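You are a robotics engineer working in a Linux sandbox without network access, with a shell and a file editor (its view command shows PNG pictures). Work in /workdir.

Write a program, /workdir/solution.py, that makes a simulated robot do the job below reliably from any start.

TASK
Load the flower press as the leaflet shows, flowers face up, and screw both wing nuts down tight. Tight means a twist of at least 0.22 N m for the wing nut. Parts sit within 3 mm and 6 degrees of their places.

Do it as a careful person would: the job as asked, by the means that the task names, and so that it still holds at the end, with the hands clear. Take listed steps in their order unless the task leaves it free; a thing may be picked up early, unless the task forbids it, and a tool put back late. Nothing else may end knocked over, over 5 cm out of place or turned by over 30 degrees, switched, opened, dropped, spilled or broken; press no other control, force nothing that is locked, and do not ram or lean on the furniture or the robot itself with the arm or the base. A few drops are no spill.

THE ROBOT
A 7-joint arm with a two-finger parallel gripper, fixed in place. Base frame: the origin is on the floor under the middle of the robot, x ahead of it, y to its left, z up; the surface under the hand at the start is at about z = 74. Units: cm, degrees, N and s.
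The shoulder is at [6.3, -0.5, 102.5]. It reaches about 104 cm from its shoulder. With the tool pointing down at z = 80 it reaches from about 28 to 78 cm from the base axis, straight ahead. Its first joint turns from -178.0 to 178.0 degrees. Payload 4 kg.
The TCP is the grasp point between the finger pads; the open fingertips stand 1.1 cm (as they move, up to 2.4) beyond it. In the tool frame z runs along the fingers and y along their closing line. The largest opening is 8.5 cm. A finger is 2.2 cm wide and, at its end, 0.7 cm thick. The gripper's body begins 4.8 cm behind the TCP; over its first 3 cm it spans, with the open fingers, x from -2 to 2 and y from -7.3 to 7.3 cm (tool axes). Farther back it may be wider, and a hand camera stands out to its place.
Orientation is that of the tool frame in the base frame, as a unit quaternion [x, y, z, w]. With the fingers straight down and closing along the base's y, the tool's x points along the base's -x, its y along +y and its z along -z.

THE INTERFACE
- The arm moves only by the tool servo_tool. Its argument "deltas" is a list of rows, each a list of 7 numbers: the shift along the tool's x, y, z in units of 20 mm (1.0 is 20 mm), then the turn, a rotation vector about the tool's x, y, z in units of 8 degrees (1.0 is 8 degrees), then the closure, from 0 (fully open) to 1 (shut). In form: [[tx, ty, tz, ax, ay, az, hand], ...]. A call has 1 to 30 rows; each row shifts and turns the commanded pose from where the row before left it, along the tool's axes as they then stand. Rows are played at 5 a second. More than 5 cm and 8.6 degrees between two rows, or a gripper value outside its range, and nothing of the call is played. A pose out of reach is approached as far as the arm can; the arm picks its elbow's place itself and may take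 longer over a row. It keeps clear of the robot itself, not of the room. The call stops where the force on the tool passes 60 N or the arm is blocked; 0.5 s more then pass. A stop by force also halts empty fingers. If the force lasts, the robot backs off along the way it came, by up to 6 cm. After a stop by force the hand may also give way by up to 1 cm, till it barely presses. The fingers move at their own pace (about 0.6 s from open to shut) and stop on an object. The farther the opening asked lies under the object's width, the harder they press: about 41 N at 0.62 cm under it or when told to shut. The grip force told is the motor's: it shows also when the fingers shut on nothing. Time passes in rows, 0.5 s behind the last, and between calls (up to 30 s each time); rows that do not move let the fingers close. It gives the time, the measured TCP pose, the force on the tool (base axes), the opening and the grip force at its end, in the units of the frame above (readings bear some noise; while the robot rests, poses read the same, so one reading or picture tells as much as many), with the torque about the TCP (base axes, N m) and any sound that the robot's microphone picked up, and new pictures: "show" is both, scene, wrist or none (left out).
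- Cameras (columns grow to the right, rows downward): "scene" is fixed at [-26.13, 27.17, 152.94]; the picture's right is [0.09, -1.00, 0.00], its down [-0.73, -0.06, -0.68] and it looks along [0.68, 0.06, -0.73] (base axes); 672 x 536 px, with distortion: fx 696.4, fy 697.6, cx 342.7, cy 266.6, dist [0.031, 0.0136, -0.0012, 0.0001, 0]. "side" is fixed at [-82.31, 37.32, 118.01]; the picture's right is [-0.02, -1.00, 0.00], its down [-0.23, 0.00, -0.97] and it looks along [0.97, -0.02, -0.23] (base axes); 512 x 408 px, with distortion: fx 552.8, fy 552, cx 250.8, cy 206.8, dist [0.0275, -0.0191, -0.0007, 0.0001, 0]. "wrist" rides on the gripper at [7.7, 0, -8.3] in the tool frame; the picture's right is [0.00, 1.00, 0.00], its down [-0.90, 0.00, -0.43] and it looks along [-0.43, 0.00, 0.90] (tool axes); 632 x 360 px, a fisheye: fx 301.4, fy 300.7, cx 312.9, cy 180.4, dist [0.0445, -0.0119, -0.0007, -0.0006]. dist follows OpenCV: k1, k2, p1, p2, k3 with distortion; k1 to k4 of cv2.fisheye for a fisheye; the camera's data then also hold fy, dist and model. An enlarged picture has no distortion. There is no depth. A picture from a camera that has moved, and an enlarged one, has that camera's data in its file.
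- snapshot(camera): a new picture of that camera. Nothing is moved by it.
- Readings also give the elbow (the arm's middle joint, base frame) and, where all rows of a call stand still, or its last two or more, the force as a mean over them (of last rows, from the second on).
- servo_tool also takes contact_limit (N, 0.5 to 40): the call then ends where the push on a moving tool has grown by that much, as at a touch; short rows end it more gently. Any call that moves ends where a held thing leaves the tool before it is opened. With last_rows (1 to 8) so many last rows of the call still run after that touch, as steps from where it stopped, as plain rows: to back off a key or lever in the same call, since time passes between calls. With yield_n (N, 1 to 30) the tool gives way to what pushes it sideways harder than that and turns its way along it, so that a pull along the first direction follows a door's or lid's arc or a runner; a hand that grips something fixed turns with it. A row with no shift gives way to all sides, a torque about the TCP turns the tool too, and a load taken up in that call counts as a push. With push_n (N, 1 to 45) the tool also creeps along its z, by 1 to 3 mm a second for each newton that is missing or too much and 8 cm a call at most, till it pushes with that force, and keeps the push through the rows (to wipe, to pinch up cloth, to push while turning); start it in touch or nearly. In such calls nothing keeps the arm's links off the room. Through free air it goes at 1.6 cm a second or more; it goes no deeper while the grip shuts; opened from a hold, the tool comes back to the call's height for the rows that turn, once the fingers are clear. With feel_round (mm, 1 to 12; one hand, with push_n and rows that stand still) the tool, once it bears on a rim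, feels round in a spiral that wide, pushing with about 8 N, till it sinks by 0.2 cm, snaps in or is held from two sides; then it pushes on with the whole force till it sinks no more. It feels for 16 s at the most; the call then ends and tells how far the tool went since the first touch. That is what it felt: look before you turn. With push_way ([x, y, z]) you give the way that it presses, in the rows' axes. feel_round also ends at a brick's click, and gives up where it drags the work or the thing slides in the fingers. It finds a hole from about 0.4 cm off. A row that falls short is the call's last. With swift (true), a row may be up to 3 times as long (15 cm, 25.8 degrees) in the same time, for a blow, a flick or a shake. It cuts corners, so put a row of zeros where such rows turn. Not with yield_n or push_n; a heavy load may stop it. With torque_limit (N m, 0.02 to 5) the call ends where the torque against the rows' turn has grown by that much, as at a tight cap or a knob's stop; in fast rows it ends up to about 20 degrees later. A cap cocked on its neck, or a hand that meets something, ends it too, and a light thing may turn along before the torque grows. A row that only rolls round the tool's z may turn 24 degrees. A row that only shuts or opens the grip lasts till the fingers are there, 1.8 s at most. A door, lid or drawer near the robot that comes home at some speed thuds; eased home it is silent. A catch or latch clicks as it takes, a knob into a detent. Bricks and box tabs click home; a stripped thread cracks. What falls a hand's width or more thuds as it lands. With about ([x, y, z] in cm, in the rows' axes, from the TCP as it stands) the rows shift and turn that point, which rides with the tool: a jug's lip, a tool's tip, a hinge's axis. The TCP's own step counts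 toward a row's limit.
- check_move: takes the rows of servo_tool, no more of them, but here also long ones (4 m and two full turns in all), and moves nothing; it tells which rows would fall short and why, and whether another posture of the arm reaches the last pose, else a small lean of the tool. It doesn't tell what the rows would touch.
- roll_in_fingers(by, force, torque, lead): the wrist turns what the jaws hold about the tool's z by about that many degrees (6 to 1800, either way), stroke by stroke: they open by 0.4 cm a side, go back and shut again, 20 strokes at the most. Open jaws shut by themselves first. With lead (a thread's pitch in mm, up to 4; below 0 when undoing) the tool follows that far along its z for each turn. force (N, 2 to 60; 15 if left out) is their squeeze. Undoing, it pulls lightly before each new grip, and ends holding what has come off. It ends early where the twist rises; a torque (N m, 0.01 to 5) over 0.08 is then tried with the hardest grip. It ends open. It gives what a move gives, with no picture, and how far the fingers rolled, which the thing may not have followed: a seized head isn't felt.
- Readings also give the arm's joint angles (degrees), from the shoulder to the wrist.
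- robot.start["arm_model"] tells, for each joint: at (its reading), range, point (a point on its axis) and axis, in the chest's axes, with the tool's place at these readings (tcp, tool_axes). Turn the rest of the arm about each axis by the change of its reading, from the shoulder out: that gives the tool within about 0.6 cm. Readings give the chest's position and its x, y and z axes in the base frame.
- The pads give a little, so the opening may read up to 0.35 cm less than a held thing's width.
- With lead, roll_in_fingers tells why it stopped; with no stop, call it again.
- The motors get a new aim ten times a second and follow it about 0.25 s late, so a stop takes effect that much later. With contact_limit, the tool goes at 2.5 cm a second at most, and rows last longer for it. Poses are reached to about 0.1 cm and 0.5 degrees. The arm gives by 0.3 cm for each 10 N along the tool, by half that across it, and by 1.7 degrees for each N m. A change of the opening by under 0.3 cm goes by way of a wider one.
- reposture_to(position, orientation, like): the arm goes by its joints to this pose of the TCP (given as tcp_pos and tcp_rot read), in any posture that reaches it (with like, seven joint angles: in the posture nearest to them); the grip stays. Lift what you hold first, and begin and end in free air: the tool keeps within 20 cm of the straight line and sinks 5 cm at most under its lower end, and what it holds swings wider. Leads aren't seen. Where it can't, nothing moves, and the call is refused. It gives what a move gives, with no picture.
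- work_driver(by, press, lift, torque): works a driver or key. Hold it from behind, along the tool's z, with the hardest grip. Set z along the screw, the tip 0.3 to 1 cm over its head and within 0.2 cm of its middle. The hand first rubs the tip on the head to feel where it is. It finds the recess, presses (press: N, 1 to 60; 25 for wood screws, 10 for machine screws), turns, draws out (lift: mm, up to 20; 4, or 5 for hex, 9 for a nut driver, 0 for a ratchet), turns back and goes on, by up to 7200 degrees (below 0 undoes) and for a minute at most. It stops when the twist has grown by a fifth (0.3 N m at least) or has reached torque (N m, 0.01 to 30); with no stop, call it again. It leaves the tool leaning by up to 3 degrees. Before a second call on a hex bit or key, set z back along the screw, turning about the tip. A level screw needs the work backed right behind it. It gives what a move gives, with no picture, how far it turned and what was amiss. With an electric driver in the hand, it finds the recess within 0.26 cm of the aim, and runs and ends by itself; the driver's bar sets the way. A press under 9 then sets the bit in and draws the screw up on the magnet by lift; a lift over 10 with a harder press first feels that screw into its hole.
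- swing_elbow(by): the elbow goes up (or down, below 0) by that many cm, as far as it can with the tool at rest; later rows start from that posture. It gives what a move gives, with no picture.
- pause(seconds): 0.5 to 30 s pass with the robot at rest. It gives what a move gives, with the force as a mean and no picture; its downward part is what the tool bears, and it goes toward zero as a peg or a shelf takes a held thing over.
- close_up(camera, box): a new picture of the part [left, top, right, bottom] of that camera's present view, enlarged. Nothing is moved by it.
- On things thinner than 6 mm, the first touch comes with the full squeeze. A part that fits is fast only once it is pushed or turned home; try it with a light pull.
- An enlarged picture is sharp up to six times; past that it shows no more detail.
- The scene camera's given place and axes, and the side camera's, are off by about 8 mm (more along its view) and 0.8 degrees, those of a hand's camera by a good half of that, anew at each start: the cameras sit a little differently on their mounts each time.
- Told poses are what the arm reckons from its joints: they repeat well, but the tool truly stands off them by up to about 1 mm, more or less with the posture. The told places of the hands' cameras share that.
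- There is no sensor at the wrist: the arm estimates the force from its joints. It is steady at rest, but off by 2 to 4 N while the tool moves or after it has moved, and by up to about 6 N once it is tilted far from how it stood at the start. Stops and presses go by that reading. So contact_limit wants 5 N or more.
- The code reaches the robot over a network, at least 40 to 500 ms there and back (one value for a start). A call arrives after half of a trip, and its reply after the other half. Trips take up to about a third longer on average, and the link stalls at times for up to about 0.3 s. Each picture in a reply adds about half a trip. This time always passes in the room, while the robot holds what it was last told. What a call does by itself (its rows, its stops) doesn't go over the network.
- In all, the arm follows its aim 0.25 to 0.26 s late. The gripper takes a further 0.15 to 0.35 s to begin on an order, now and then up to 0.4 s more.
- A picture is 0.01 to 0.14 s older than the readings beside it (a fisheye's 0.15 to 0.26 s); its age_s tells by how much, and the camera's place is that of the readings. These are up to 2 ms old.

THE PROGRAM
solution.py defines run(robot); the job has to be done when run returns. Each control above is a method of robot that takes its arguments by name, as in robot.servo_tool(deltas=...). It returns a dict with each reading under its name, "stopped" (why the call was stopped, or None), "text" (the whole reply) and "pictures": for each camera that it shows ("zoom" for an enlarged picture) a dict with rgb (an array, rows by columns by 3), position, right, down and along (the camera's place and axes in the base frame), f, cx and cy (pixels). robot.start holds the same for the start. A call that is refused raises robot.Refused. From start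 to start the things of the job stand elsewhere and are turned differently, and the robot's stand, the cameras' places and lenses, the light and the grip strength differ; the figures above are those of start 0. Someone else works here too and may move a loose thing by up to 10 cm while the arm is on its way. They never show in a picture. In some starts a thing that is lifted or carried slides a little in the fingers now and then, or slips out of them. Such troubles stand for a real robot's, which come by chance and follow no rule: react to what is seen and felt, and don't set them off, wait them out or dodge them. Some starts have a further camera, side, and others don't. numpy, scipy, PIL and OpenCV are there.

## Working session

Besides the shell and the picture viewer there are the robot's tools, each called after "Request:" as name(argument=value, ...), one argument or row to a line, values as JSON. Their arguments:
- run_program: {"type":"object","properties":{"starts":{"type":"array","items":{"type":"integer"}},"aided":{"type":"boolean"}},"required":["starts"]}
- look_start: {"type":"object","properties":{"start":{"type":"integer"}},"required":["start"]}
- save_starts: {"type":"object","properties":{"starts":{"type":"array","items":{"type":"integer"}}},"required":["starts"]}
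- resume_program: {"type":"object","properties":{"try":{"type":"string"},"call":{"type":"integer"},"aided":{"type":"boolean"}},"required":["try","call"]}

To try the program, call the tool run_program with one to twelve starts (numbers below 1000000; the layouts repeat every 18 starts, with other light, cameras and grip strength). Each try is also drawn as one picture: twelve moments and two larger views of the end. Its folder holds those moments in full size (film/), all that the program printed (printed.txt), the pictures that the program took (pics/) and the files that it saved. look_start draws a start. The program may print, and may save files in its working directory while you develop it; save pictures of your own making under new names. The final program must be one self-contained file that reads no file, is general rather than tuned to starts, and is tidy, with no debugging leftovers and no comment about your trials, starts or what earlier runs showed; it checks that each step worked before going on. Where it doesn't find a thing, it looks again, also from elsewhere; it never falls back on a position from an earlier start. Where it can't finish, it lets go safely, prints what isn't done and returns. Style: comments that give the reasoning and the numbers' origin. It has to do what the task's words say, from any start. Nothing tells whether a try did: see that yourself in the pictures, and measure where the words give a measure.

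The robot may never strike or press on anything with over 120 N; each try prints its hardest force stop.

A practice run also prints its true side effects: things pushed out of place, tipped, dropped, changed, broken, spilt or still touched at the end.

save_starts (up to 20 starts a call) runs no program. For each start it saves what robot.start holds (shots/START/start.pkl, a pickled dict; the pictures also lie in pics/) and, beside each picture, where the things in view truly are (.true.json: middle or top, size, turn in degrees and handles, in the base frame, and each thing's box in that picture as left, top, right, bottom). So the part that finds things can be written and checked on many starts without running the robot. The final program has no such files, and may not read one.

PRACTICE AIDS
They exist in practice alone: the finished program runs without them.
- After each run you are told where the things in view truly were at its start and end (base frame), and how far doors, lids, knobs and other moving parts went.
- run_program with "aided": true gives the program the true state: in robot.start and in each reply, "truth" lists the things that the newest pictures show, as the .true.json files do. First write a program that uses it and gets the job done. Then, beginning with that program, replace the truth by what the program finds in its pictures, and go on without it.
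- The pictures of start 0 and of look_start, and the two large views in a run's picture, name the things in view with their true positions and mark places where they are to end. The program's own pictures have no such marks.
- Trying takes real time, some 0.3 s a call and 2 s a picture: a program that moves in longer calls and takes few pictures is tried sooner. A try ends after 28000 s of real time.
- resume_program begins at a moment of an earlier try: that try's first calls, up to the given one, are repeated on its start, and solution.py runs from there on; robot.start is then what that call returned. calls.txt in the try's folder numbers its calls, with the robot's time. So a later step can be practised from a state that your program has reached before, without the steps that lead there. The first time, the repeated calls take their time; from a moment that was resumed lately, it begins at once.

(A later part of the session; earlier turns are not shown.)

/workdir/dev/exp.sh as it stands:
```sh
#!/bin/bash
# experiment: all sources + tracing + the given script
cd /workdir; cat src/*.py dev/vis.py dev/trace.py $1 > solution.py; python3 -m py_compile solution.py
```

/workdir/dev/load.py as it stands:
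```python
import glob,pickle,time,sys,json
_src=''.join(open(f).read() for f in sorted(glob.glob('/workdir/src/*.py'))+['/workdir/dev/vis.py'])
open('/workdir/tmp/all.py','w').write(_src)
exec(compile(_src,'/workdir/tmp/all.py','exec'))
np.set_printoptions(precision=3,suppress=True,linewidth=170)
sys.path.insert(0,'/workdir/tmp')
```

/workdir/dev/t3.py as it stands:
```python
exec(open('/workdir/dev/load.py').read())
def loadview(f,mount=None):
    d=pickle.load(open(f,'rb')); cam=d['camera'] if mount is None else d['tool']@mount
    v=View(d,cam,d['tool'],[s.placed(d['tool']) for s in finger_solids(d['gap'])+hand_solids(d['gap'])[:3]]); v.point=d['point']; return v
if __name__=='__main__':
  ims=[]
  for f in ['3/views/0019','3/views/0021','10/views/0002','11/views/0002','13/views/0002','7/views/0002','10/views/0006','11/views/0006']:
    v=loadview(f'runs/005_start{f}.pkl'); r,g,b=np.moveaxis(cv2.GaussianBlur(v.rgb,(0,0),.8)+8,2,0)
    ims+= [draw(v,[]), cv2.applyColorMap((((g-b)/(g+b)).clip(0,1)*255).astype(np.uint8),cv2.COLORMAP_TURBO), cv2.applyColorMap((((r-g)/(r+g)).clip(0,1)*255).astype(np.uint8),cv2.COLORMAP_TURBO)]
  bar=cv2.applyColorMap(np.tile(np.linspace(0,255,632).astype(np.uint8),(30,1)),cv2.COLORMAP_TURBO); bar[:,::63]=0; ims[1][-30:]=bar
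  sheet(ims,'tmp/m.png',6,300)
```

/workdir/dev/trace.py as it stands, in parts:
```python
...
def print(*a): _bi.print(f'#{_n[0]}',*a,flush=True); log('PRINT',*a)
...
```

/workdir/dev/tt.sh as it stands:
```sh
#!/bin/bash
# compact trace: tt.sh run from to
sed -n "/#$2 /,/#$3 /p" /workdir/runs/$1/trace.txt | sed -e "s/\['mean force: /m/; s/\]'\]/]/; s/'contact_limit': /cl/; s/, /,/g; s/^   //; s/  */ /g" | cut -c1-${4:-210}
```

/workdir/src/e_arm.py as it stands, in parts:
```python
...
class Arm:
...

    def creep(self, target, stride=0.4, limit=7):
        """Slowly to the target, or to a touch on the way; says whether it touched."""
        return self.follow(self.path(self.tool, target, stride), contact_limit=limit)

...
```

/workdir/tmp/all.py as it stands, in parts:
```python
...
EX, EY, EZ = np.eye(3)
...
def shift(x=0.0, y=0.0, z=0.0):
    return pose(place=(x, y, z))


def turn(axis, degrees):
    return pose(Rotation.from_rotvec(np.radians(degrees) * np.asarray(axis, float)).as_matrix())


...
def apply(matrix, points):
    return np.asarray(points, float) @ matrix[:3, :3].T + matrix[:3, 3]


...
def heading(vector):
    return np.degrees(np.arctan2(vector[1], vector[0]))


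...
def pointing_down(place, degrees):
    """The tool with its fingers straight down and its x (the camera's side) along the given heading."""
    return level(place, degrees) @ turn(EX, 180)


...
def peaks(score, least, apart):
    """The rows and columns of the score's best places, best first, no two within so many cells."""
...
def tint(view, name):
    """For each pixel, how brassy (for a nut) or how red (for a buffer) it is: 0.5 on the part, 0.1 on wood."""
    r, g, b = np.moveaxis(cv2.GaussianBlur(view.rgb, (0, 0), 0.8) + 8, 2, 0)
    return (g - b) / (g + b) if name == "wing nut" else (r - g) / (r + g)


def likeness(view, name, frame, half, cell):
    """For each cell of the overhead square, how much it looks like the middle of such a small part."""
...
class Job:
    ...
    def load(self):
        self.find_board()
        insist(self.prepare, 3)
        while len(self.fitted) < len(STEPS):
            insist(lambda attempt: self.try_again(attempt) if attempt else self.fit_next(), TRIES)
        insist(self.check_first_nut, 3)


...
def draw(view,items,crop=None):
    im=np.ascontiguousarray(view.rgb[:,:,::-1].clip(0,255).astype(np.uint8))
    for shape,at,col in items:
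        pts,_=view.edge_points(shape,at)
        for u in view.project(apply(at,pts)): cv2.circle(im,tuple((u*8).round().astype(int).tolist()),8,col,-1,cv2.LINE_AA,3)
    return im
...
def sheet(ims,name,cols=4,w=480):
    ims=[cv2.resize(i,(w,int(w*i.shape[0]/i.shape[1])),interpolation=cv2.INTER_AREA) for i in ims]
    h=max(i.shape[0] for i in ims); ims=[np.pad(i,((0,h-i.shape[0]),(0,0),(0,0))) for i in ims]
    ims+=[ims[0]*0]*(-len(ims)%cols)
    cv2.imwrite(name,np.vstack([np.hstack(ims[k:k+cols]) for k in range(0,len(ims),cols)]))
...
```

View /workdir/runs/015_start24/film.png

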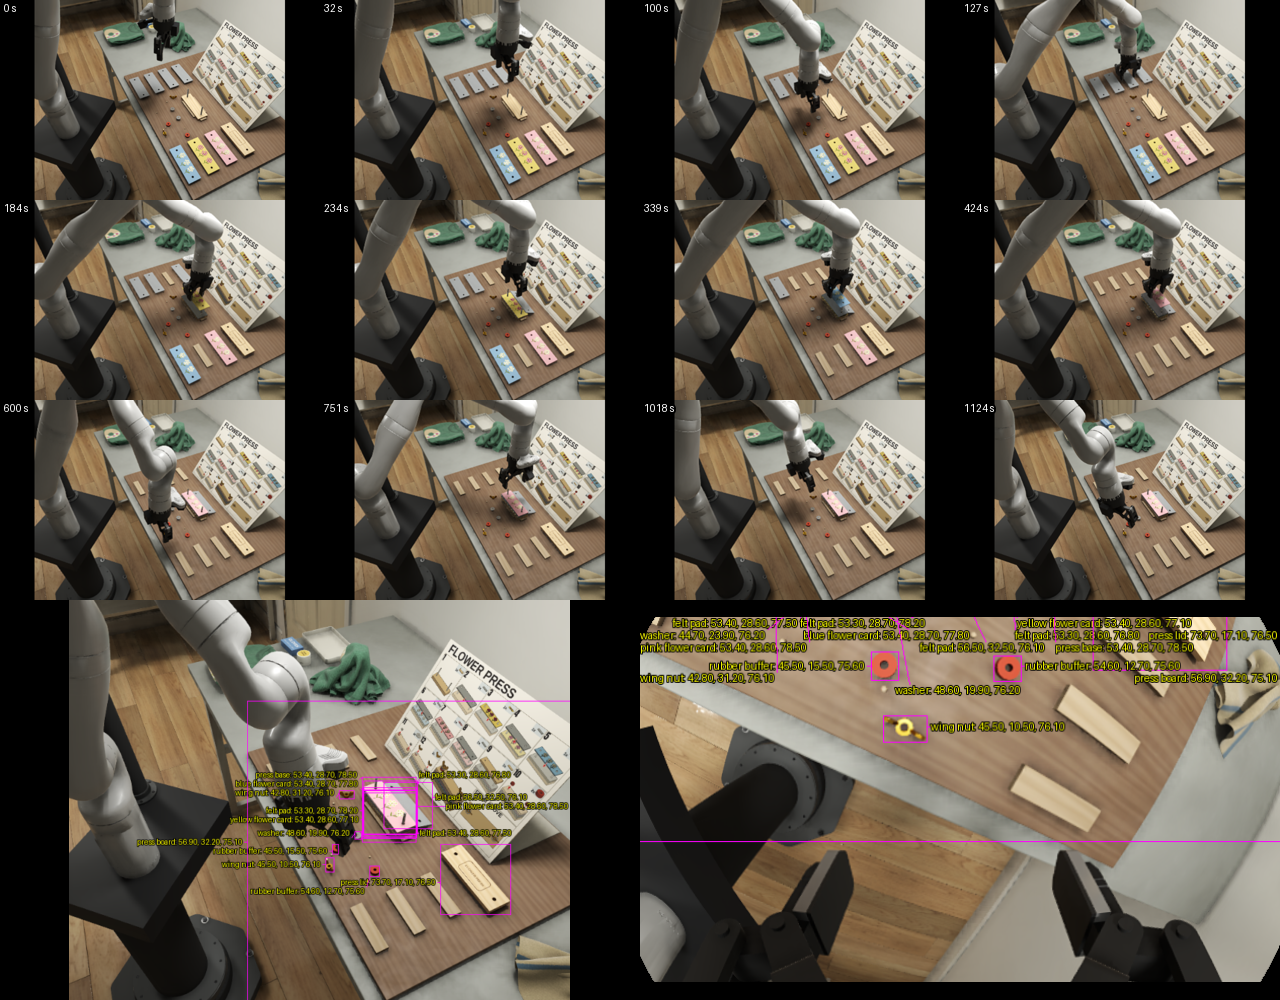

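```bash
cd /workdir; dev/tt.sh 015_start24 95 104 250; echo; dev/tt.sh 015_start20 112 120 250;  grep -h 'held thing left' runs/015_start*/trace.txt runs/01[0-4]*/trace.txt | cut -c1-110; cat > tmp/a.py <<'E'
import sys; sys.argv=['x']; __name__='x'
exec(open('/workdir/dev/t3.py').read())
import glob
fs=[f[5:] for f in sorted(glob.glob('runs/015_start24/views/*.pkl')) if 100<int(f[-8:-4])<125][:8]
print(fs)
sheet([draw(loadview('runs/'+f),[]) for f in fs],'tmp/m.png',4,400)
E
python3 tmp/a.py
```

```text
#95 t212.6 settle n=3 p[41.93,49.04,77.75] F[-0.9,-2.0,1.7] T[0.32,-0.13,0.15] gap 6.12 0.1 j[-7,68,7,57,77] m[-0.83,-1.83,1.8]
#96 t214.0 settle n=3 p[41.96,48.93,77.75] F[-1.6,-2.1,1.0] T[0.35,-0.23,0.18] gap 6.12 0.1 j[-7,69,7,55,77] m[-1.48,-2.12,1.29]
#97 t215.4 settle n=3 p[41.96,48.95,77.75] F[-0.9,-0.4,1.0] T[0.13,-0.13,0.05] gap 6.12 0.1 j[-7,68,7,57,77] m[-0.8,-0.63,1.01]
#98 t216.8 settle n=3 p[41.92,49.1,77.73] F[-1.5,-1.9,2.0] T[0.25,-0.18,0.08] gap 6.12 0.0 j[-7,68,7,57,77] m[-1.38,-1.82,1.67]
#99 t218.2 settle n=3 p[41.93,48.99,77.72] F[-0.8,-2.0,2.9] T[0.28,-0.11,0.05] gap 6.12 0.1 j[-7,68,7,57,77] m[-1.01,-1.84,2.75]
#100 t219.7 grip n=1 p[41.91,48.99,77.71] F[-1.1,-1.1,2.3] T[0.17,-0.08,0.13] gap 5.01 7.4 j[-7,69,7,56,76] m[-0.69,-1.09,2.55]
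#101 t222.2 follow n=8 p[41.89,48.95,80.7] F[1.7,-1.3,0.9] T[0.47,0.16,0.13] gap 5.01 7.5 j[-7,68,7,59,76] m[1.69,-1.08,0.95]
>> thread_on 0 cpu 55
#102 t225.8 follow n=14 p[53.52,28.82,85.5] F[-0.1,-1.4,2.4] T[0.41,-0.12,0.15] gap 4.71 0.0 j[-9,78,7,58,99] stopped in row 13: the held thing left the tool; the commanded pose is now the measured one m[0.39,-2.23,2.03]
!! thread_on: the felt pad has slipped from the fingers
!! fit_next: the felt pad has slipped from the fingers
PRINT Trying again: the felt pad has slipped from the fingers.
>> try_again 1 cpu 55
>> free_hand cpu 55
#103 t228.0 follow n=7 p[53.44,28.8,90.13] F[0.8,-2.7,2.2] T[0.41,-0.03,0.01] gap 4.71 0.0 j[-10,75,7,65,99] m[0.52,-3.24,2.04]
>> check_seated felt pad 0 1 cpu 55
#104 t229.4 grip n=1 p[53.43,28.79,90.12] F[0.6,-2.9,1.7] T[0.39,-0.03,-0.01] gap 8.52 0.1 j[-10,75,7,65,99] m[0.75,-2.9,1.87]

#112 look r=8.90684671661213
FIT 84 take blue card share 1.00 at [ 22.468 -17.737 0.81 ] yaw 0.00 tilt 0.18 moved [0.044 0.066 0.007] [-0. -0.2 -0.1]
#113 t224.3 follow n=12 {cl7} p[53.1,17.86,77.77] F[0.3,0.9,-0.1] T[0.0,0.05,0.01] gap 6.11 0.0 j[4,94,-4,42,118] m[0.28,0.8,-0.04]
#114 t225.5 settle n=3 p[53.23,17.85,77.7] F[0.0,0.9,0.3] T[-0.05,-0.05,-0.01] gap 6.11 0.0 j[4,94,-4,42,118] m[0.06,0.91,0.09]
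#115 t226.7 settle n=3 p[53.23,17.85,77.71] F[-0.2,0.7,0.3] T[-0.04,-0.07,-0.02] gap 6.11 0.0 j[4,94,-4,42,118] m[-0.11,0.75,0.23]
#116 t227.9 settle n=3 p[53.16,17.87,77.73] F[0.3,1.0,0.5] T[-0.11,0.02,-0.14] gap 6.11 0.0 j[4,94,-4,41,118] m[0.14,0.94,0.57]
#117 t229.1 grip n=1 p[53.16,17.87,77.73] F[0.2,1.2,0.5] T[-0.12,-0.01,-0.14] gap 4.99 2.8 j[4,94,-4,41,118] m[0.27,1.15,0.58]
#118 t231.3 follow n=8 p[53.11,17.89,80.68] F[0.9,1.5,-0.4] T[-0.1,0.14,-0.08] gap 4.99 2.9 j[4,93,-4,45,118] m[0.89,1.63,-0.22]
>> thread_on 0 cpu 61
#119 t234.4 follow n=16 p[50.48,39.64,85.66] F[-2.8,2.3,-0.6] T[0.07,-0.2,-0.1] gap 4.83 0.0 j[4,68,-3,64,98] stopped in row 12: the held thing left the tool; the commanded pose is now the measured one 
!! thread_on: the arm stopped short (stopped in row 12: the held thing left the tool; the commanded pose is now the measured one)
!! fit_next: the arm stopped short (stopped in row 12: the held thing left the tool; the commanded pose is now the measured one)
PRINT Trying again: the arm stopped short (stopped in row 12: the held thing left the tool; the commanded pose is now the measured one).
>> try_again 1 cpu 61
>> free_hand cpu 61
#120 t236.4 follow n=7 p[50.76,39.25,90.15] F[1.3,1.0,0.3] T[0.02,0.23,-0.15] gap 4.83 0.0 j[4,65,-3,70,97] m[1.5,0.9,0.33]
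   #119 t234.4 follow n=16  p[50.48, 39.64, 85.66] F[-2.8, 2.3, -0.6] T[0.07, -0.2, -0.1] gap 4.83 0.0 j[4, 68
!! thread_on: the arm stopped short (stopped in row 12: the held thing left the tool; the commanded pose is no
!! fit_next: the arm stopped short (stopped in row 12: the held thing left the tool; the commanded pose is now
PRINT Trying again: the arm stopped short (stopped in row 12: the held thing left the tool; the commanded pose
   #728 t1348.2 follow n=26  p[54.25, 42.22, 86.58] F[3.6, -0.4, -1.2] T[0.1, 0.45, -0.08] gap 0.0 16.8 j[-68,
!! thread_on: the arm stopped short (stopped in row 23: the held thing left the tool; the commanded pose is no
!! fit_next: the arm stopped short (stopped in row 23: the held thing left the tool; the commanded pose is now
!! try_again: the arm stopped short (stopped in row 23: the held thing left the tool; the commanded pose is no
PRINT Trying again: the arm stopped short (stopped in row 23: the held thing left the tool; the commanded pose
   #762 t1413.2 follow n=13  p[40.6, 36.93, 81.43] F[3.9, -3.7, 7.1] T[0.12, 0.6, -0.46] gap 0.0 15.7 j[-48, 6
!! lay_down: the arm stopped short (stopped in row 11: the held thing left the tool; the commanded pose is now
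!! fit_next: the arm stopped short (stopped in row 11: the held thing left the tool; the commanded pose is now
!! try_again: the arm stopped short (stopped in row 11: the held thing left the tool; the commanded pose is no
PRINT Trying again: the arm stopped short (stopped in row 11: the held thing left the tool; the commanded pose
   #158 t294.6 follow n=8  p[71.53, 14.97, 80.73] F[0.1, 0.6, -3.8] T[-0.11, 0.06, -0.21] gap 4.85 0.1 j[-14, 
   #102 t225.8 follow n=14  p[53.52, 28.82, 85.5] F[-0.1, -1.4, 2.4] T[0.41, -0.12, 0.15] gap 4.71 0.0 j[-9, 7
   #423 t772.6 follow n=7  p[35.93, 40.1, 83.48] F[-0.1, -0.4, 0.7] T[0.02, -0.06, 0.17] gap 2.24 1.3 j[-2, 92
!! free_hand: the arm stopped short (stopped in row 7: the held thing left the tool; the commanded pose is now
!! try_again: the arm stopped short (stopped in row 7: the held thing left the tool; the commanded pose is now
PRINT Trying again: the arm stopped short (stopped in row 7: the held thing left the tool; the commanded pose 
   #427 t780.7 follow n=7  p[35.93, 40.01, 82.96] F[0.1, 0.7, 0.7] T[-0.22, -0.17, 0.16] gap 2.13 0.3 j[-3, 93
!! free_hand: the arm stopped short (stopped in row 5: the held thing left the tool; the commanded pose is now
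['015_start24/views/0106.pkl', '015_start24/views/0110.pkl', '015_start24/views/0112.pkl', '015_start24/views/0114.pkl', '015_start24/views/0116.pkl', '015_start24/views/0118.pkl', '015_start24/views/0120.pkl', '015_start24/views/0122.pkl']
```

View /workdir/tmp/m.png

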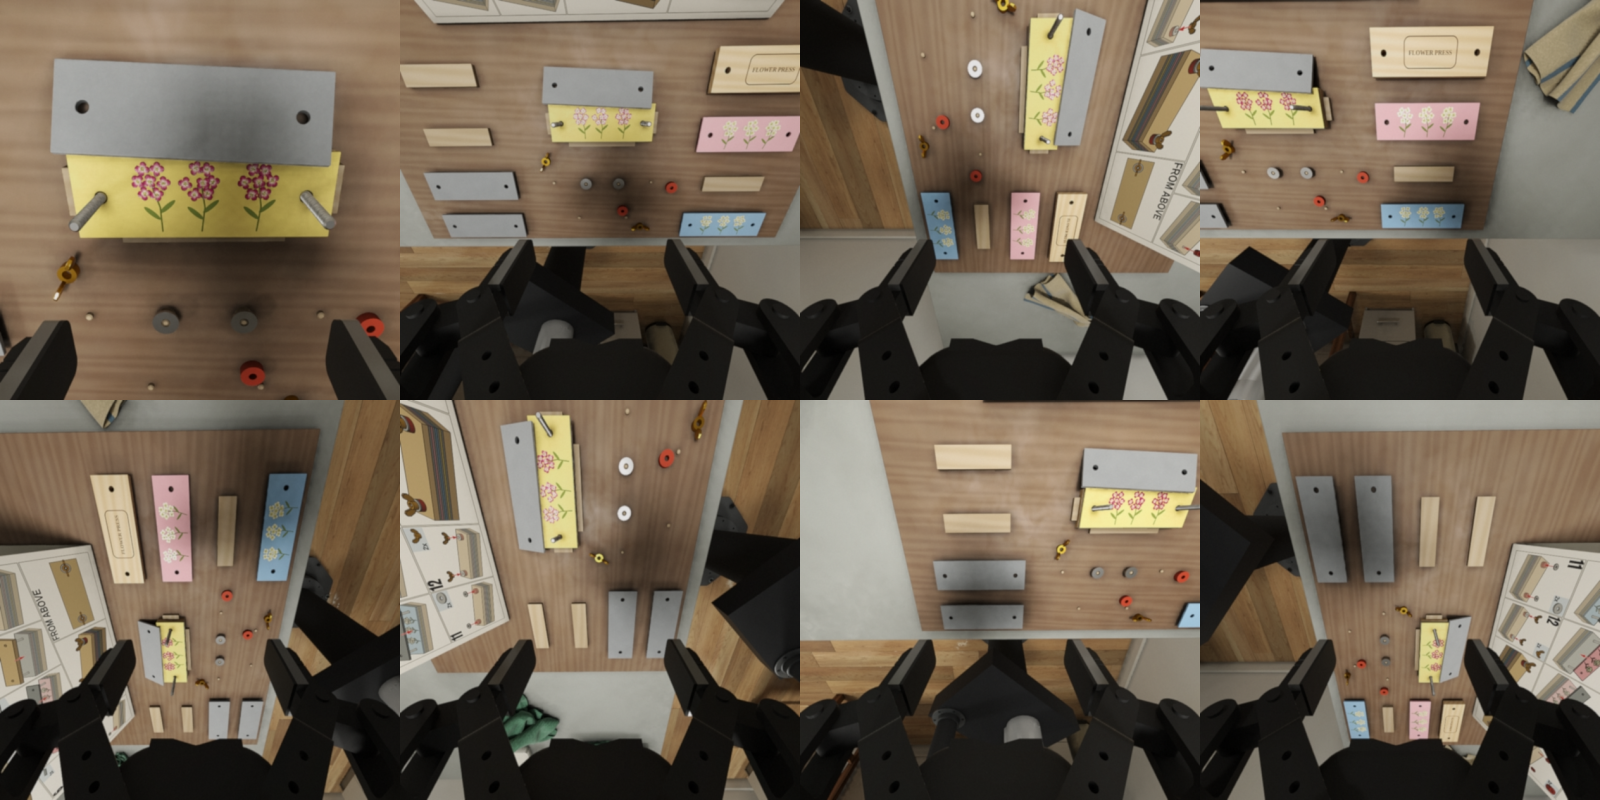

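```bash
cd /workdir; for s in 20 26; do echo == $s; grep -v '^   #' runs/015_start$s/trace.txt | sed -n '1,/>> fit_next/p' | grep -A9 'inspect wing' | cut -c1-120 | grep -v 'washer\|buffer'; done; python3 tmp/tr.py 2 8 | grep -i 'nut'
```

```text
== 20
>> inspect wing nut 0 cpu 52
FIT 55 inspect wing nut share 0.95 at [ -8.047 -12.803   0.014] yaw 165.51 tilt 0.34 moved [ 0.046  0.106 -0.022] [-3.9 
FIT 56 inspect wing nut share 0.95 at [ -8.047 -12.803   0.015] yaw 165.52 tilt 0.34 moved [ 0.022  0.107 -0.078] [-3.8 
FIT 57 inspect wing nut share 0.95 at [ -8.047 -12.803   0.015] yaw -14.48 tilt 0.33 moved [ 0.03   0.024 -0.116] [ 2.  
FIT 58 inspect wing nut share 0.95 at [ -8.046 -12.803   0.014] yaw 165.53 tilt 0.36 moved [ 0.051 -0.002 -0.2  ] [-3.4 
FIT 59 inspect wing nut share 0.95 at [ -8.047 -12.803   0.014] yaw 165.51 tilt 0.34 moved [ 0.046  0.106 -0.022] [-3.9 
FIT 60 inspect wing nut share 0.93 at [ -8.05  -12.796   0.055] yaw 165.60 tilt 0.66 moved [0.003 0.007 0.041] [0.  0.4 
FIT 61 inspect wing nut share 0.97 at [ -8.048 -12.801   0.02 ] yaw 165.46 tilt 0.26 moved [0.    0.003 0.006] [ 0.  -0.
>> inspect wing nut 0 cpu 53
FIT 62 inspect wing nut share 0.74 at [-10.085   6.011   0.012] yaw -3.67 tilt 1.52 moved [ 0.062  0.039 -0.164] [ 4.3 -
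FIT 63 inspect wing nut share 0.74 at [-10.085   6.011   0.011] yaw -3.67 tilt 1.56 moved [ 0.033  0.079 -0.139] [ 4.   
FIT 64 inspect wing nut share 0.74 at [-10.085   6.011   0.013] yaw 176.32 tilt 1.53 moved [ 0.079  0.034 -0.135] [-4.4 
FIT 65 inspect wing nut share 0.74 at [-10.086   6.012   0.011] yaw 176.35 tilt 1.55 moved [-0.118  0.29  -0.105] [ -4.6
FIT 66 inspect wing nut share 0.74 at [-10.085   6.011   0.013] yaw 176.32 tilt 1.53 moved [ 0.079  0.034 -0.135] [-4.4 
FIT 67 inspect wing nut share 0.92 at [-10.045   5.986   0.033] yaw 177.05 tilt 0.53 moved [ 0.01  -0.047  0.021] [0.8 1
FIT 68 inspect wing nut share 0.93 at [-10.062   6.014   0.044] yaw 176.98 tilt 0.39 moved [ 0.018 -0.014  0.032] [0.8 1
>> fit_next cpu 55
== 26
>> inspect wing nut 0 cpu 49
FIT 55 inspect wing nut share 0.90 at [11.409 -7.231  0.065] yaw 122.20 tilt 0.19 moved [-0.02   0.031 -0.168] [ 0.3 -4.
FIT 56 inspect wing nut share 0.91 at [11.408 -7.23   0.066] yaw -57.81 tilt 0.20 moved [-0.018  0.001 -0.117] [-0.2  0.
FIT 57 inspect wing nut share 0.90 at [11.409 -7.231  0.065] yaw -57.81 tilt 0.20 moved [-0.022  0.046 -0.137] [-1.2  5.
FIT 58 inspect wing nut share 0.90 at [11.408 -7.23   0.066] yaw 122.19 tilt 0.21 moved [ 0.004  0.119 -0.148] [  0.3 -1
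FIT 59 inspect wing nut share 0.90 at [11.409 -7.231  0.065] yaw 122.20 tilt 0.19 moved [-0.02   0.031 -0.168] [ 0.3 -4.
FIT 60 inspect wing nut share 0.84 at [11.418 -7.232  0.043] yaw -57.86 tilt 0.27 moved [ 0.006 -0.008 -0.023] [ 0.2 -0.
FIT 61 inspect wing nut share 0.95 at [11.408 -7.236  0.065] yaw -57.81 tilt 0.32 moved [-0.004 -0.003 -0.001] [-0.1 -0.
>> inspect wing nut 0 cpu 50
!! inspect: no wing nut where one seemed to be
>> inspect wing nut 0 cpu 51
!! inspect: no wing nut where one seemed to be
>> inspect wing nut 0 cpu 51
!! inspect: no wing nut where one seemed to be
>> fit_next cpu 52
    wing nut [ -8.1 -12.8] [35.1, 43.0, 76.1] r=52 [3.4, 1.3, 1.8] -15 0 [75.2, 77.0]
    wing nut [-10.1   6. ] [47.0, 57.7, 76.1] r=71 [3.4, 1.3, 1.8] 177 0 [75.2, 77.0]
    wing nut [11.4 -7.1] [49.3, 22.6, 76.1] r=49 [3.4, 1.3, 1.8] 122 0 [75.2, 77.0]
    wing nut [12. -1.] [54.0, 26.5, 76.1] r=55 [3.4, 1.3, 1.8] 56 0 [75.2, 77.0]
```

```bash
cd /workdir; grep -v '^   #' runs/015_start20/trace.txt | grep -n 'survey\|PRINT\|inspect wing nut [0-9]\|!!' | cut -c1-110 | head -40; sed -n '/>> survey/,/>> fit_next/p' runs/015_start20/trace.txt | grep -v '^   #' | sed -n '1,60p' | grep -c FIT; cat dev/t4.py | head -30
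```

```text
64:>> inspect wing nut 0 cpu 52
72:>> inspect wing nut 0 cpu 53
121:!! thread_on: the arm stopped short (stopped in row 12: the held thing left the tool; the commanded pose i
122:!! fit_next: the arm stopped short (stopped in row 12: the held thing left the tool; the commanded pose is
123:PRINT Trying again: the arm stopped short (stopped in row 12: the held thing left the tool; the commanded 
130:!! check_seated: the blue card does not lie on its seat
132:>> survey 0 cpu 61
162:!! thread_on: the blue card has slipped from the fingers
163:!! fit_next: the blue card has slipped from the fingers
164:!! try_again: the blue card has slipped from the fingers
165:PRINT Trying again: the blue card has slipped from the fingers.
172:!! check_seated: the blue card does not lie on its seat
174:>> survey 1 cpu 88
217:>> inspect wing nut 1 cpu 114
218:!! inspect: no wing nut where one seemed to be
219:>> inspect wing nut 1 cpu 115
220:!! inspect: no wing nut where one seemed to be
226:!! thread_on: the blue card has slipped from the fingers
227:!! fit_next: the blue card has slipped from the fingers
228:!! try_again: the blue card has slipped from the fingers
229:PRINT Trying again: the blue card has slipped from the fingers.
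236:!! check_seated: the blue card does not lie on its seat
238:>> survey 2 cpu 122
280:>> inspect wing nut 2 cpu 146
281:!! inspect: no wing nut where one seemed to be
282:>> inspect wing nut 2 cpu 147
283:!! inspect: no wing nut where one seemed to be
395:!! fit_next: no wing nut is in sight
396:PRINT Trying again: no wing nut is in sight.
400:>> survey 0 cpu 168
401:>> inspect wing nut 0 cpu 170
409:>> inspect wing nut 0 cpu 171
483:!! tighten: the wing nut does not sit square on its stud
484:!! fit_next: the wing nut does not sit square on its stud
485:PRINT Trying again: the wing nut does not sit square on its stud.
491:!! tighten: the wing nut does not sit square on its stud
493:>> survey 0 cpu 181
494:>> inspect wing nut 0 cpu 183
495:!! inspect: no wing nut where one seemed to be
496:>> inspect wing nut 0 cpu 184
53
exec(open('/workdir/dev/t3.py').read().split("if __name__")[0])
import tr
ims=[]
for st,ks in [(3,(6,8)),(3,(10,12)),(3,(14,16)),(10,(6,8)),(11,(6,8)),(13,(6,8)),(7,(6,8))]:
    vs=[loadview(f'runs/005_start{st}/views/{k:04d}.pkl') for k in ks]; p=vs[0].point
    t=min(tr.things(st).values() if isinstance(tr.things(st),dict) else tr.things(st),key=lambda t:np.linalg.norm(np.array(t['centre'])-p))
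    name='wing nut' if t['name']=='wing nut' else 'buffer'; sh=SHAPES[name]; t0=time.time()
    P=poses_by_silhouette(vs,name,p); print(st,t['centre'],t['yaw'],t['tilt'],round(time.time()-t0,1)); R=[]
    for T,q in P:
        T2,sh_=fit(sh,T,vs,.2,[1,1,1,20,20,20*(name!='buffer')]); R.append((q+sh_,T2)); print('   ',f'{q:.2f} tilt {tilt_of(T):.0f} ->',apply(T2,sh.middle),show(T2)[-22:],f'{sh_:.2f}')
    T=max(R,key=lambda r:r[0])[1]; ims+=[draw(v,[(sh,T,(0,255,0))]) for v in vs]
sheet(ims,'tmp/m.png',5,360)
for st in (3,10,11,13,7):
    fs=sorted(glob.glob(f'runs/005_start{st}/views/*'));vs=[loadview(f) for f in [fs[0]]+fs[-2:]]
    o,a,R=tr.frame(tr.things(st)); B=level((*o,75.2),-45)
    faces=[(v,P) for v in vs for P in find_plates(v,B@shift(0,-6,1.1),36)]
    C=[(apply(inverse(B),P[:3,3]),plate_colour(v,P)) for v,P in faces]
    g=np.median([c for p,c in C if p[0]<-15],axis=0)
    print(st,'grey',g,[(p[:2].round().astype(int).tolist(),(c-g).round(2).tolist()) for p,c in C if p[0]>-15])
    for v in vs: v.rgb=v.rgb*np.exp([-g[0],0,g[1]]).astype(np.float32); v.contrasts={}
    for name in ('wing nut','buffer','washer'):
        t0=time.time(); F=find_small(vs,name,B@shift(0,0,.6),40)
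        print('  ',name,[(apply(inverse(B),p)[:2].round(1).tolist(),round(float(q),2)) for p,q in F[:6]],round(time.time()-t0,1))
```

```bash
cd /workdir; cat > tmp/a.py <<'E'
import sys; sys.argv=['x']; __name__='x'
exec(open('/workdir/dev/t3.py').read())
import glob
ims=[]
for run,lo in (('015_start26',0),('015_start20',150)):
    st=pickle.load(open(sorted(glob.glob(f'runs/{run}/state_*'),key=lambda f:int(f.split('_')[-1][:-4]))[0],'rb'))
    fs=[f for f in sorted(glob.glob(f'runs/{run}/views/*.pkl')) if int(f[-8:-4])>lo]
    fs=[f for f in fs if abs(pickle.load(open(f,'rb'))['tool'][2,3]-98.2)<1.5][:7]; print([f[-8:-4] for f in fs])
    vs=[loadview(f,st['mount']) for f in fs]
    for v in vs: v.rgb=(v.rgb/st['white']).astype(np.float32)
    B=st['board']; fr=B@shift(0,-5,.6)
    L=[likeness(v,'wing nut',fr,40,.125) for v in vs]
    sc=np.sort([cv2.dilate(l,np.ones((9,9))) for l in L],axis=0); s=cv2.GaussianBlur(sc[-2:].mean(axis=0),(0,0),2)
    print([(np.round(np.array([c,r])*.125-40-[0,5],1).tolist(),round(float(s[r,c]),2)) for r,c in peaks(s,.15,18)])
    ims+=[cv2.applyColorMap((s[::-1].clip(0,.5)*510).astype(np.uint8),cv2.COLORMAP_TURBO),draw(vs[6],[]),draw(vs[3],[])]
sheet(ims,'tmp/m.png',3,500)
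E
python3 tmp/a.py
```

```text
['0003', '0005', '0007', '0009', '0011', '0013', '0015']
[([11.1, -6.6], 0.45), ([11.8, -1.6], 0.4), ([7.5, 18.8], 0.22), ([25.5, -11.0], 0.22), ([15.2, -11.4], 0.22), ([20.1, -10.8], 0.22), ([29.5, -11.8], 0.22), ([24.1, -8.1], 0.2), ([27.5, -8.1], 0.19), ([21.1, -8.0], 0.19), ([2.4, 18.9], 0.19), ([0.4, 22.1], 0.18), ([-6.5, 18.1], 0.18), ([-1.9, 21.1], 0.18), ([17.9, -8.0], 0.17), ([-4.2, 7.6], 0.16)]
['0155', '0157', '0159', '0161', '0163', '0165', '0167']
[([-10.1, 6.1], 0.42), ([-7.9, -12.8], 0.39), ([1.5, 19.9], 0.16), ([11.9, 20.0], 0.15)]
```

View /workdir/tmp/m.png

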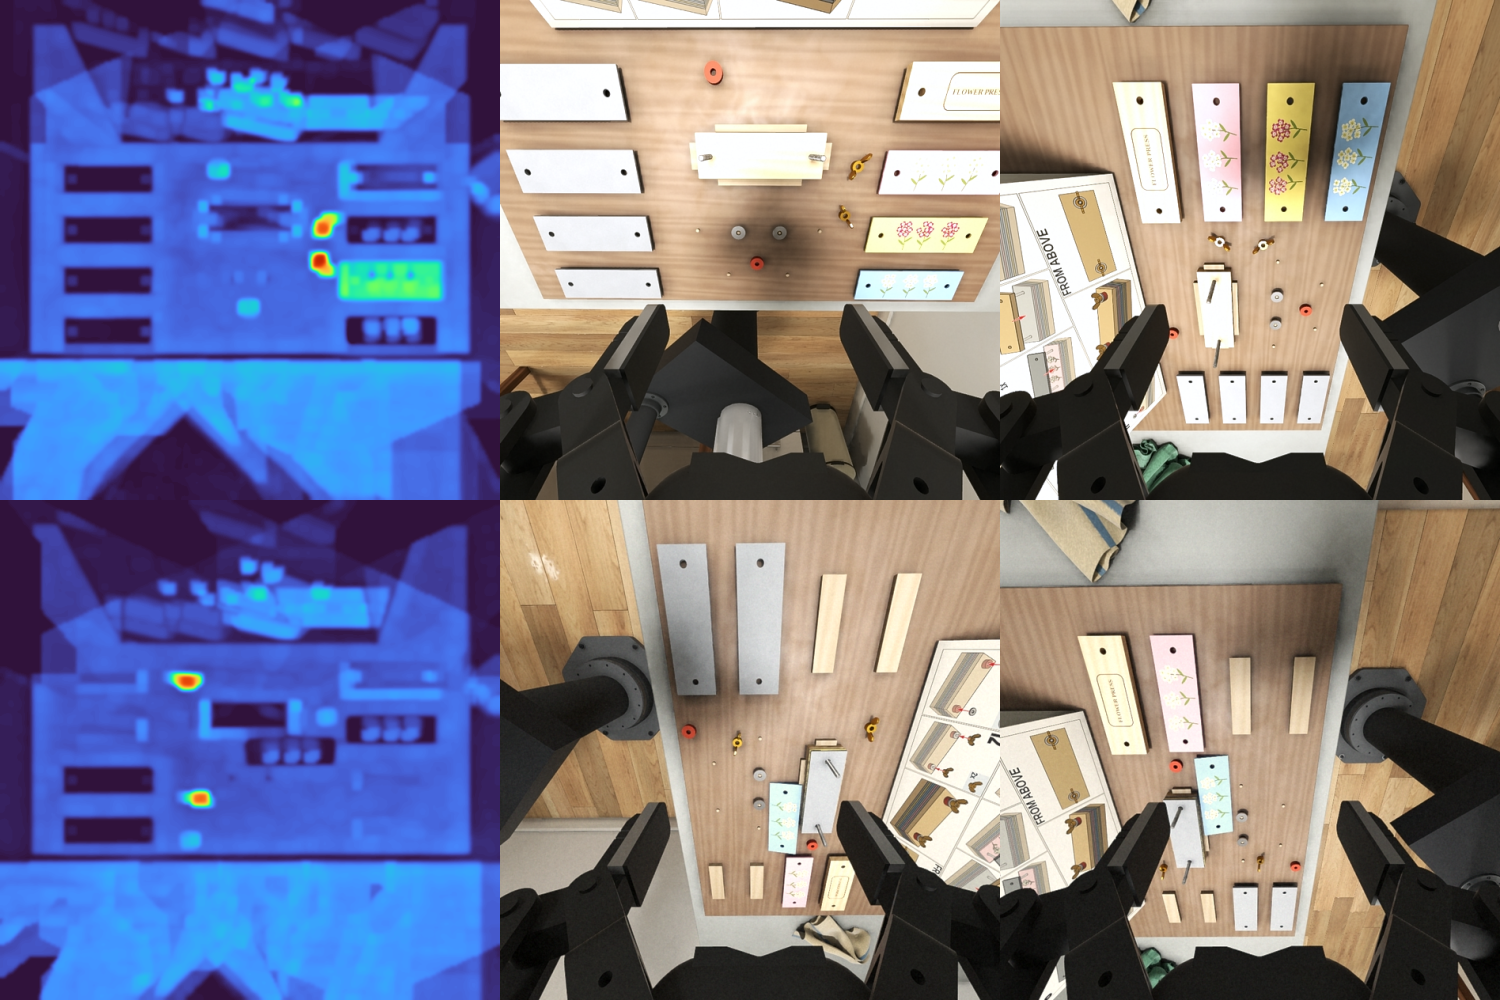

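```bash
cd /workdir; for s in 20 26; do grep -B4 '!! inspect: no wing' runs/015_start$s/trace.txt | grep look | awk '{printf $1" "}'; echo; done; cat > tmp/a.py <<'E'
import sys; sys.argv=['x']; __name__='x'
exec(open('/workdir/dev/t3.py').read())
import glob,subprocess
ims=[]
for s,n in ((26,2),(20,6)):
    ks=subprocess.getoutput(f"grep -B4 '!! inspect: no wing' runs/015_start{s}/trace.txt | grep look").split('\n')
    for k in ks[:n]:
        f=f'runs/015_start{s}/views/{int(k.split()[0][1:]):04d}.pkl'; v=loadview(f); v.rgb=(v.rgb/pickle.load(open(f,'rb'))['white']).astype(np.float32)
        t=tint(v,'wing nut'); print(np.percentile(t,[50,90,99,99.8]))
        ims+=[draw(v,[]),cv2.applyColorMap((t.clip(0,1)*255).astype(np.uint8),cv2.COLORMAP_TURBO)]
sheet(ims,'tmp/m.png',8,200)
E
python3 tmp/a.py
```

```text
#185 #187 #189 #191 #237 #239 #241 #243 #662 #664 #666 #668 #670 #672 #674 #676 #712 #714 
#44 #46 #48 #50 #52 #54 
[0.11  0.129 0.57  0.637]
[0.094 0.108 0.448 0.667]
[0.091 0.103 0.531 0.616]
[0.079 0.089 0.418 0.634]
[0.101 0.116 0.564 0.625]
[0.069 0.092 0.439 0.645]
[0.078 0.1   0.519 0.602]
[0.071 0.086 0.466 0.623]
```

View /workdir/tmp/m.png

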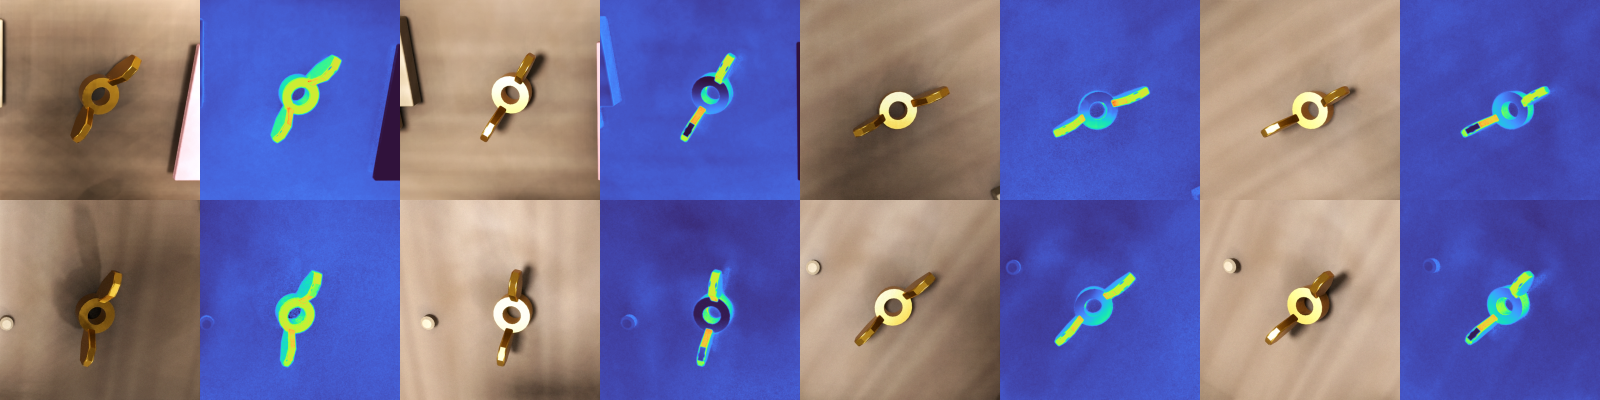

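```bash
cd /workdir; python3 - <<'E'
import json
d=json.load(open('shots/10/pics/000_scene.true.json'))
T=d if isinstance(d,list) else d[list(d)[0]]
for t in T:
    if t['name'] in('wing nut','pink flower card','press base'): print(t)
E
cat dev/vis.py
```

```text
def draw(view,items,crop=None):
    im=np.ascontiguousarray(view.rgb[:,:,::-1].clip(0,255).astype(np.uint8))
    for shape,at,col in items:
        pts,_=view.edge_points(shape,at)
        for u in view.project(apply(at,pts)): cv2.circle(im,tuple((u*8).round().astype(int).tolist()),8,col,-1,cv2.LINE_AA,3)
    return im
def wire(im,view,solids,col=(0,255,0)):
    for s in solids:
        for a,b,_,_ in s.edges():
            P=np.array([a,b])
            if (((P-view.eye)@view.camera[:3,2])<.5).any(): continue
            p=view.project(P).clip(-5000,5000).round().astype(int); cv2.line(im,tuple(p[0].tolist()),tuple(p[1].tolist()),col,1)
    return im
def sheet(ims,name,cols=4,w=480):
    ims=[cv2.resize(i,(w,int(w*i.shape[0]/i.shape[1])),interpolation=cv2.INTER_AREA) for i in ims]
    h=max(i.shape[0] for i in ims); ims=[np.pad(i,((0,h-i.shape[0]),(0,0),(0,0))) for i in ims]
    ims+=[ims[0]*0]*(-len(ims)%cols)
    cv2.imwrite(name,np.vstack([np.hstack(ims[k:k+cols]) for k in range(0,len(ims),cols)]))
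def show(T): return f'{T[:3,3].round(3)} yaw {heading(T[:3,0]):.2f} tilt {tilt_of(T):.2f}'Traceback (most recent call last):
  File "<stdin>", line 4, in <module>
TypeError: 'float' object is not iterable
```

```bash
cd /workdir; python3 - <<'E'
import json
d=json.load(open('shots/10/pics/000_scene.true.json'))
print({k:type(v) for k,v in d.items()})
for k,v in d.items():
  if isinstance(v,list):
    for t in v:
        if isinstance(t,dict) and t.get('name') in('wing nut','pink flower card','press base'): print(t)
E
cat tmp/tr.py
```

```text
{'time_s': <class 'float'>, 'things': <class 'list'>}
{'name': 'pink flower card', 'centre': [61.0, 32.7, 76.1], 'size': [15.0, 5.0, 0.3], 'yaw': -45.0, 'tilt': 0, 'foot_top_z': [76.0, 76.3], 'box': [311, 163, 373, 215]}
{'name': 'wing nut', 'centre': [39.5, 26.4, 76.1], 'size': [3.4, 1.3, 1.8], 'yaw': -109.0, 'tilt': 0, 'foot_top_z': [75.2, 77.1], 'box': [403, 254, 424, 266]}
{'name': 'wing nut', 'centre': [25.2, 38.0, 74.5], 'size': [3.4, 1.3, 1.8], 'yaw': -67.0, 'tilt': 117, 'foot_top_z': [73.5, 75.5], 'box': [361, 338, 382, 356]}
{'name': 'press base', 'centre': [46.3, 49.9, 78.5], 'size': [15.0, 5.0, 6.7], 'yaw': -45.0, 'tilt': 0, 'foot_top_z': [75.2, 81.9], 'box': [226, 210, 303, 294]}
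import json,pickle,numpy as np,sys
def things(i):
    th={}
    for c in ['scene','wrist','side']:
        try:
          for t in json.load(open(f'/workdir/shots/{i}/pics/000_{c}.true.json'))['things']:
            k=(t['name'],tuple(t['centre']))
            th[k]=t
        except FileNotFoundError: pass
    return list(th.values())
def frame(th):
    b=[t for t in th if t['name']=='blue flower card'][0]
    l=[t for t in th if t['name']=='pink flower card'][0]
    a=np.radians(b['yaw'])
    v=np.array(l['centre'][:2])-b['centre'][:2]
    if -np.sin(a)*v[0]+np.cos(a)*v[1]<0: a+=np.pi
    R=np.array([[np.cos(a),np.sin(a)],[-np.sin(a),np.cos(a)]])
    o=np.array(b['centre'][:2])-R.T@[22.5,-17.8]
    return o,a,R
if __name__=='__main__':
  for i in map(int,sys.argv[1:]):
    th=things(i); o,a,R=frame(th)
    print('==',i,'base',o.round(1),round(np.degrees(a)), 'robot in base frame',np.round(R@-o,1), len(th), [t['name'] for t in th if t['name'].startswith('press')])
    for t in sorted(th,key=lambda t:t['name']):
        p=R@(np.array(t['centre'][:2])-o)
        if i==2 or t['name'] in('wing nut','rubber buffer'):
            print('   ',t['name'],np.round(p,1),t['centre'],'r=%.0f'%np.hypot(t['centre'][0]-6,t['centre'][1]),t['size'],round((t['yaw']-np.degrees(a)+180)%360-180),t['tilt'],t['foot_top_z'])
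```

```bash
cd /workdir; python3 - <<'E'
import re
def sub(f,a,b):
    s=open(f).read(); assert s.count(a)==1,(f,a,s.count(a)); open(f,'w').write(s.replace(a,b))
sub('src/e_arm.py','''    def creep(self''','''    def stand_up(self):
        """Brings the arm, high over the table, into the posture with the elbow up that this class reckons with."""
        way = heading(self.tool[:3, 3] - self.shoulder)
        for out, up in ((38, 8), (30, 12), (46, 4)):
            tool = pointing_down(self.shoulder + apply(turn(EZ, way), (out, 0, up)), way)
            with contextlib.suppress(Setback):
                self.reading = self.ask("reposture_to", position=tool[:3, 3].tolist(), like=[way, 15, 0, 85, 0, 80, 0],
                                        orientation=Rotation.from_matrix(tool[:3, :3]).as_quat().tolist())
                return

    def creep(self''')
E
cat > tmp/x1.py <<'E'
def _run(robot):
    job=Job(robot); _job[0]=job; a=job.arm
    _ask=a.ask
    def ask(c,**k):
        try: return _ask(c,**k)
        except Setback as e: print(e); raise
    a.ask=ask
    a.stand_up(); print(a.reading['joint angles'],a.reading['tcp_pos'],a.reading['clock'],a.reading['text'][-200:])
E
dev/exp.sh tmp/x1.py
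```

```text
(no output)
```

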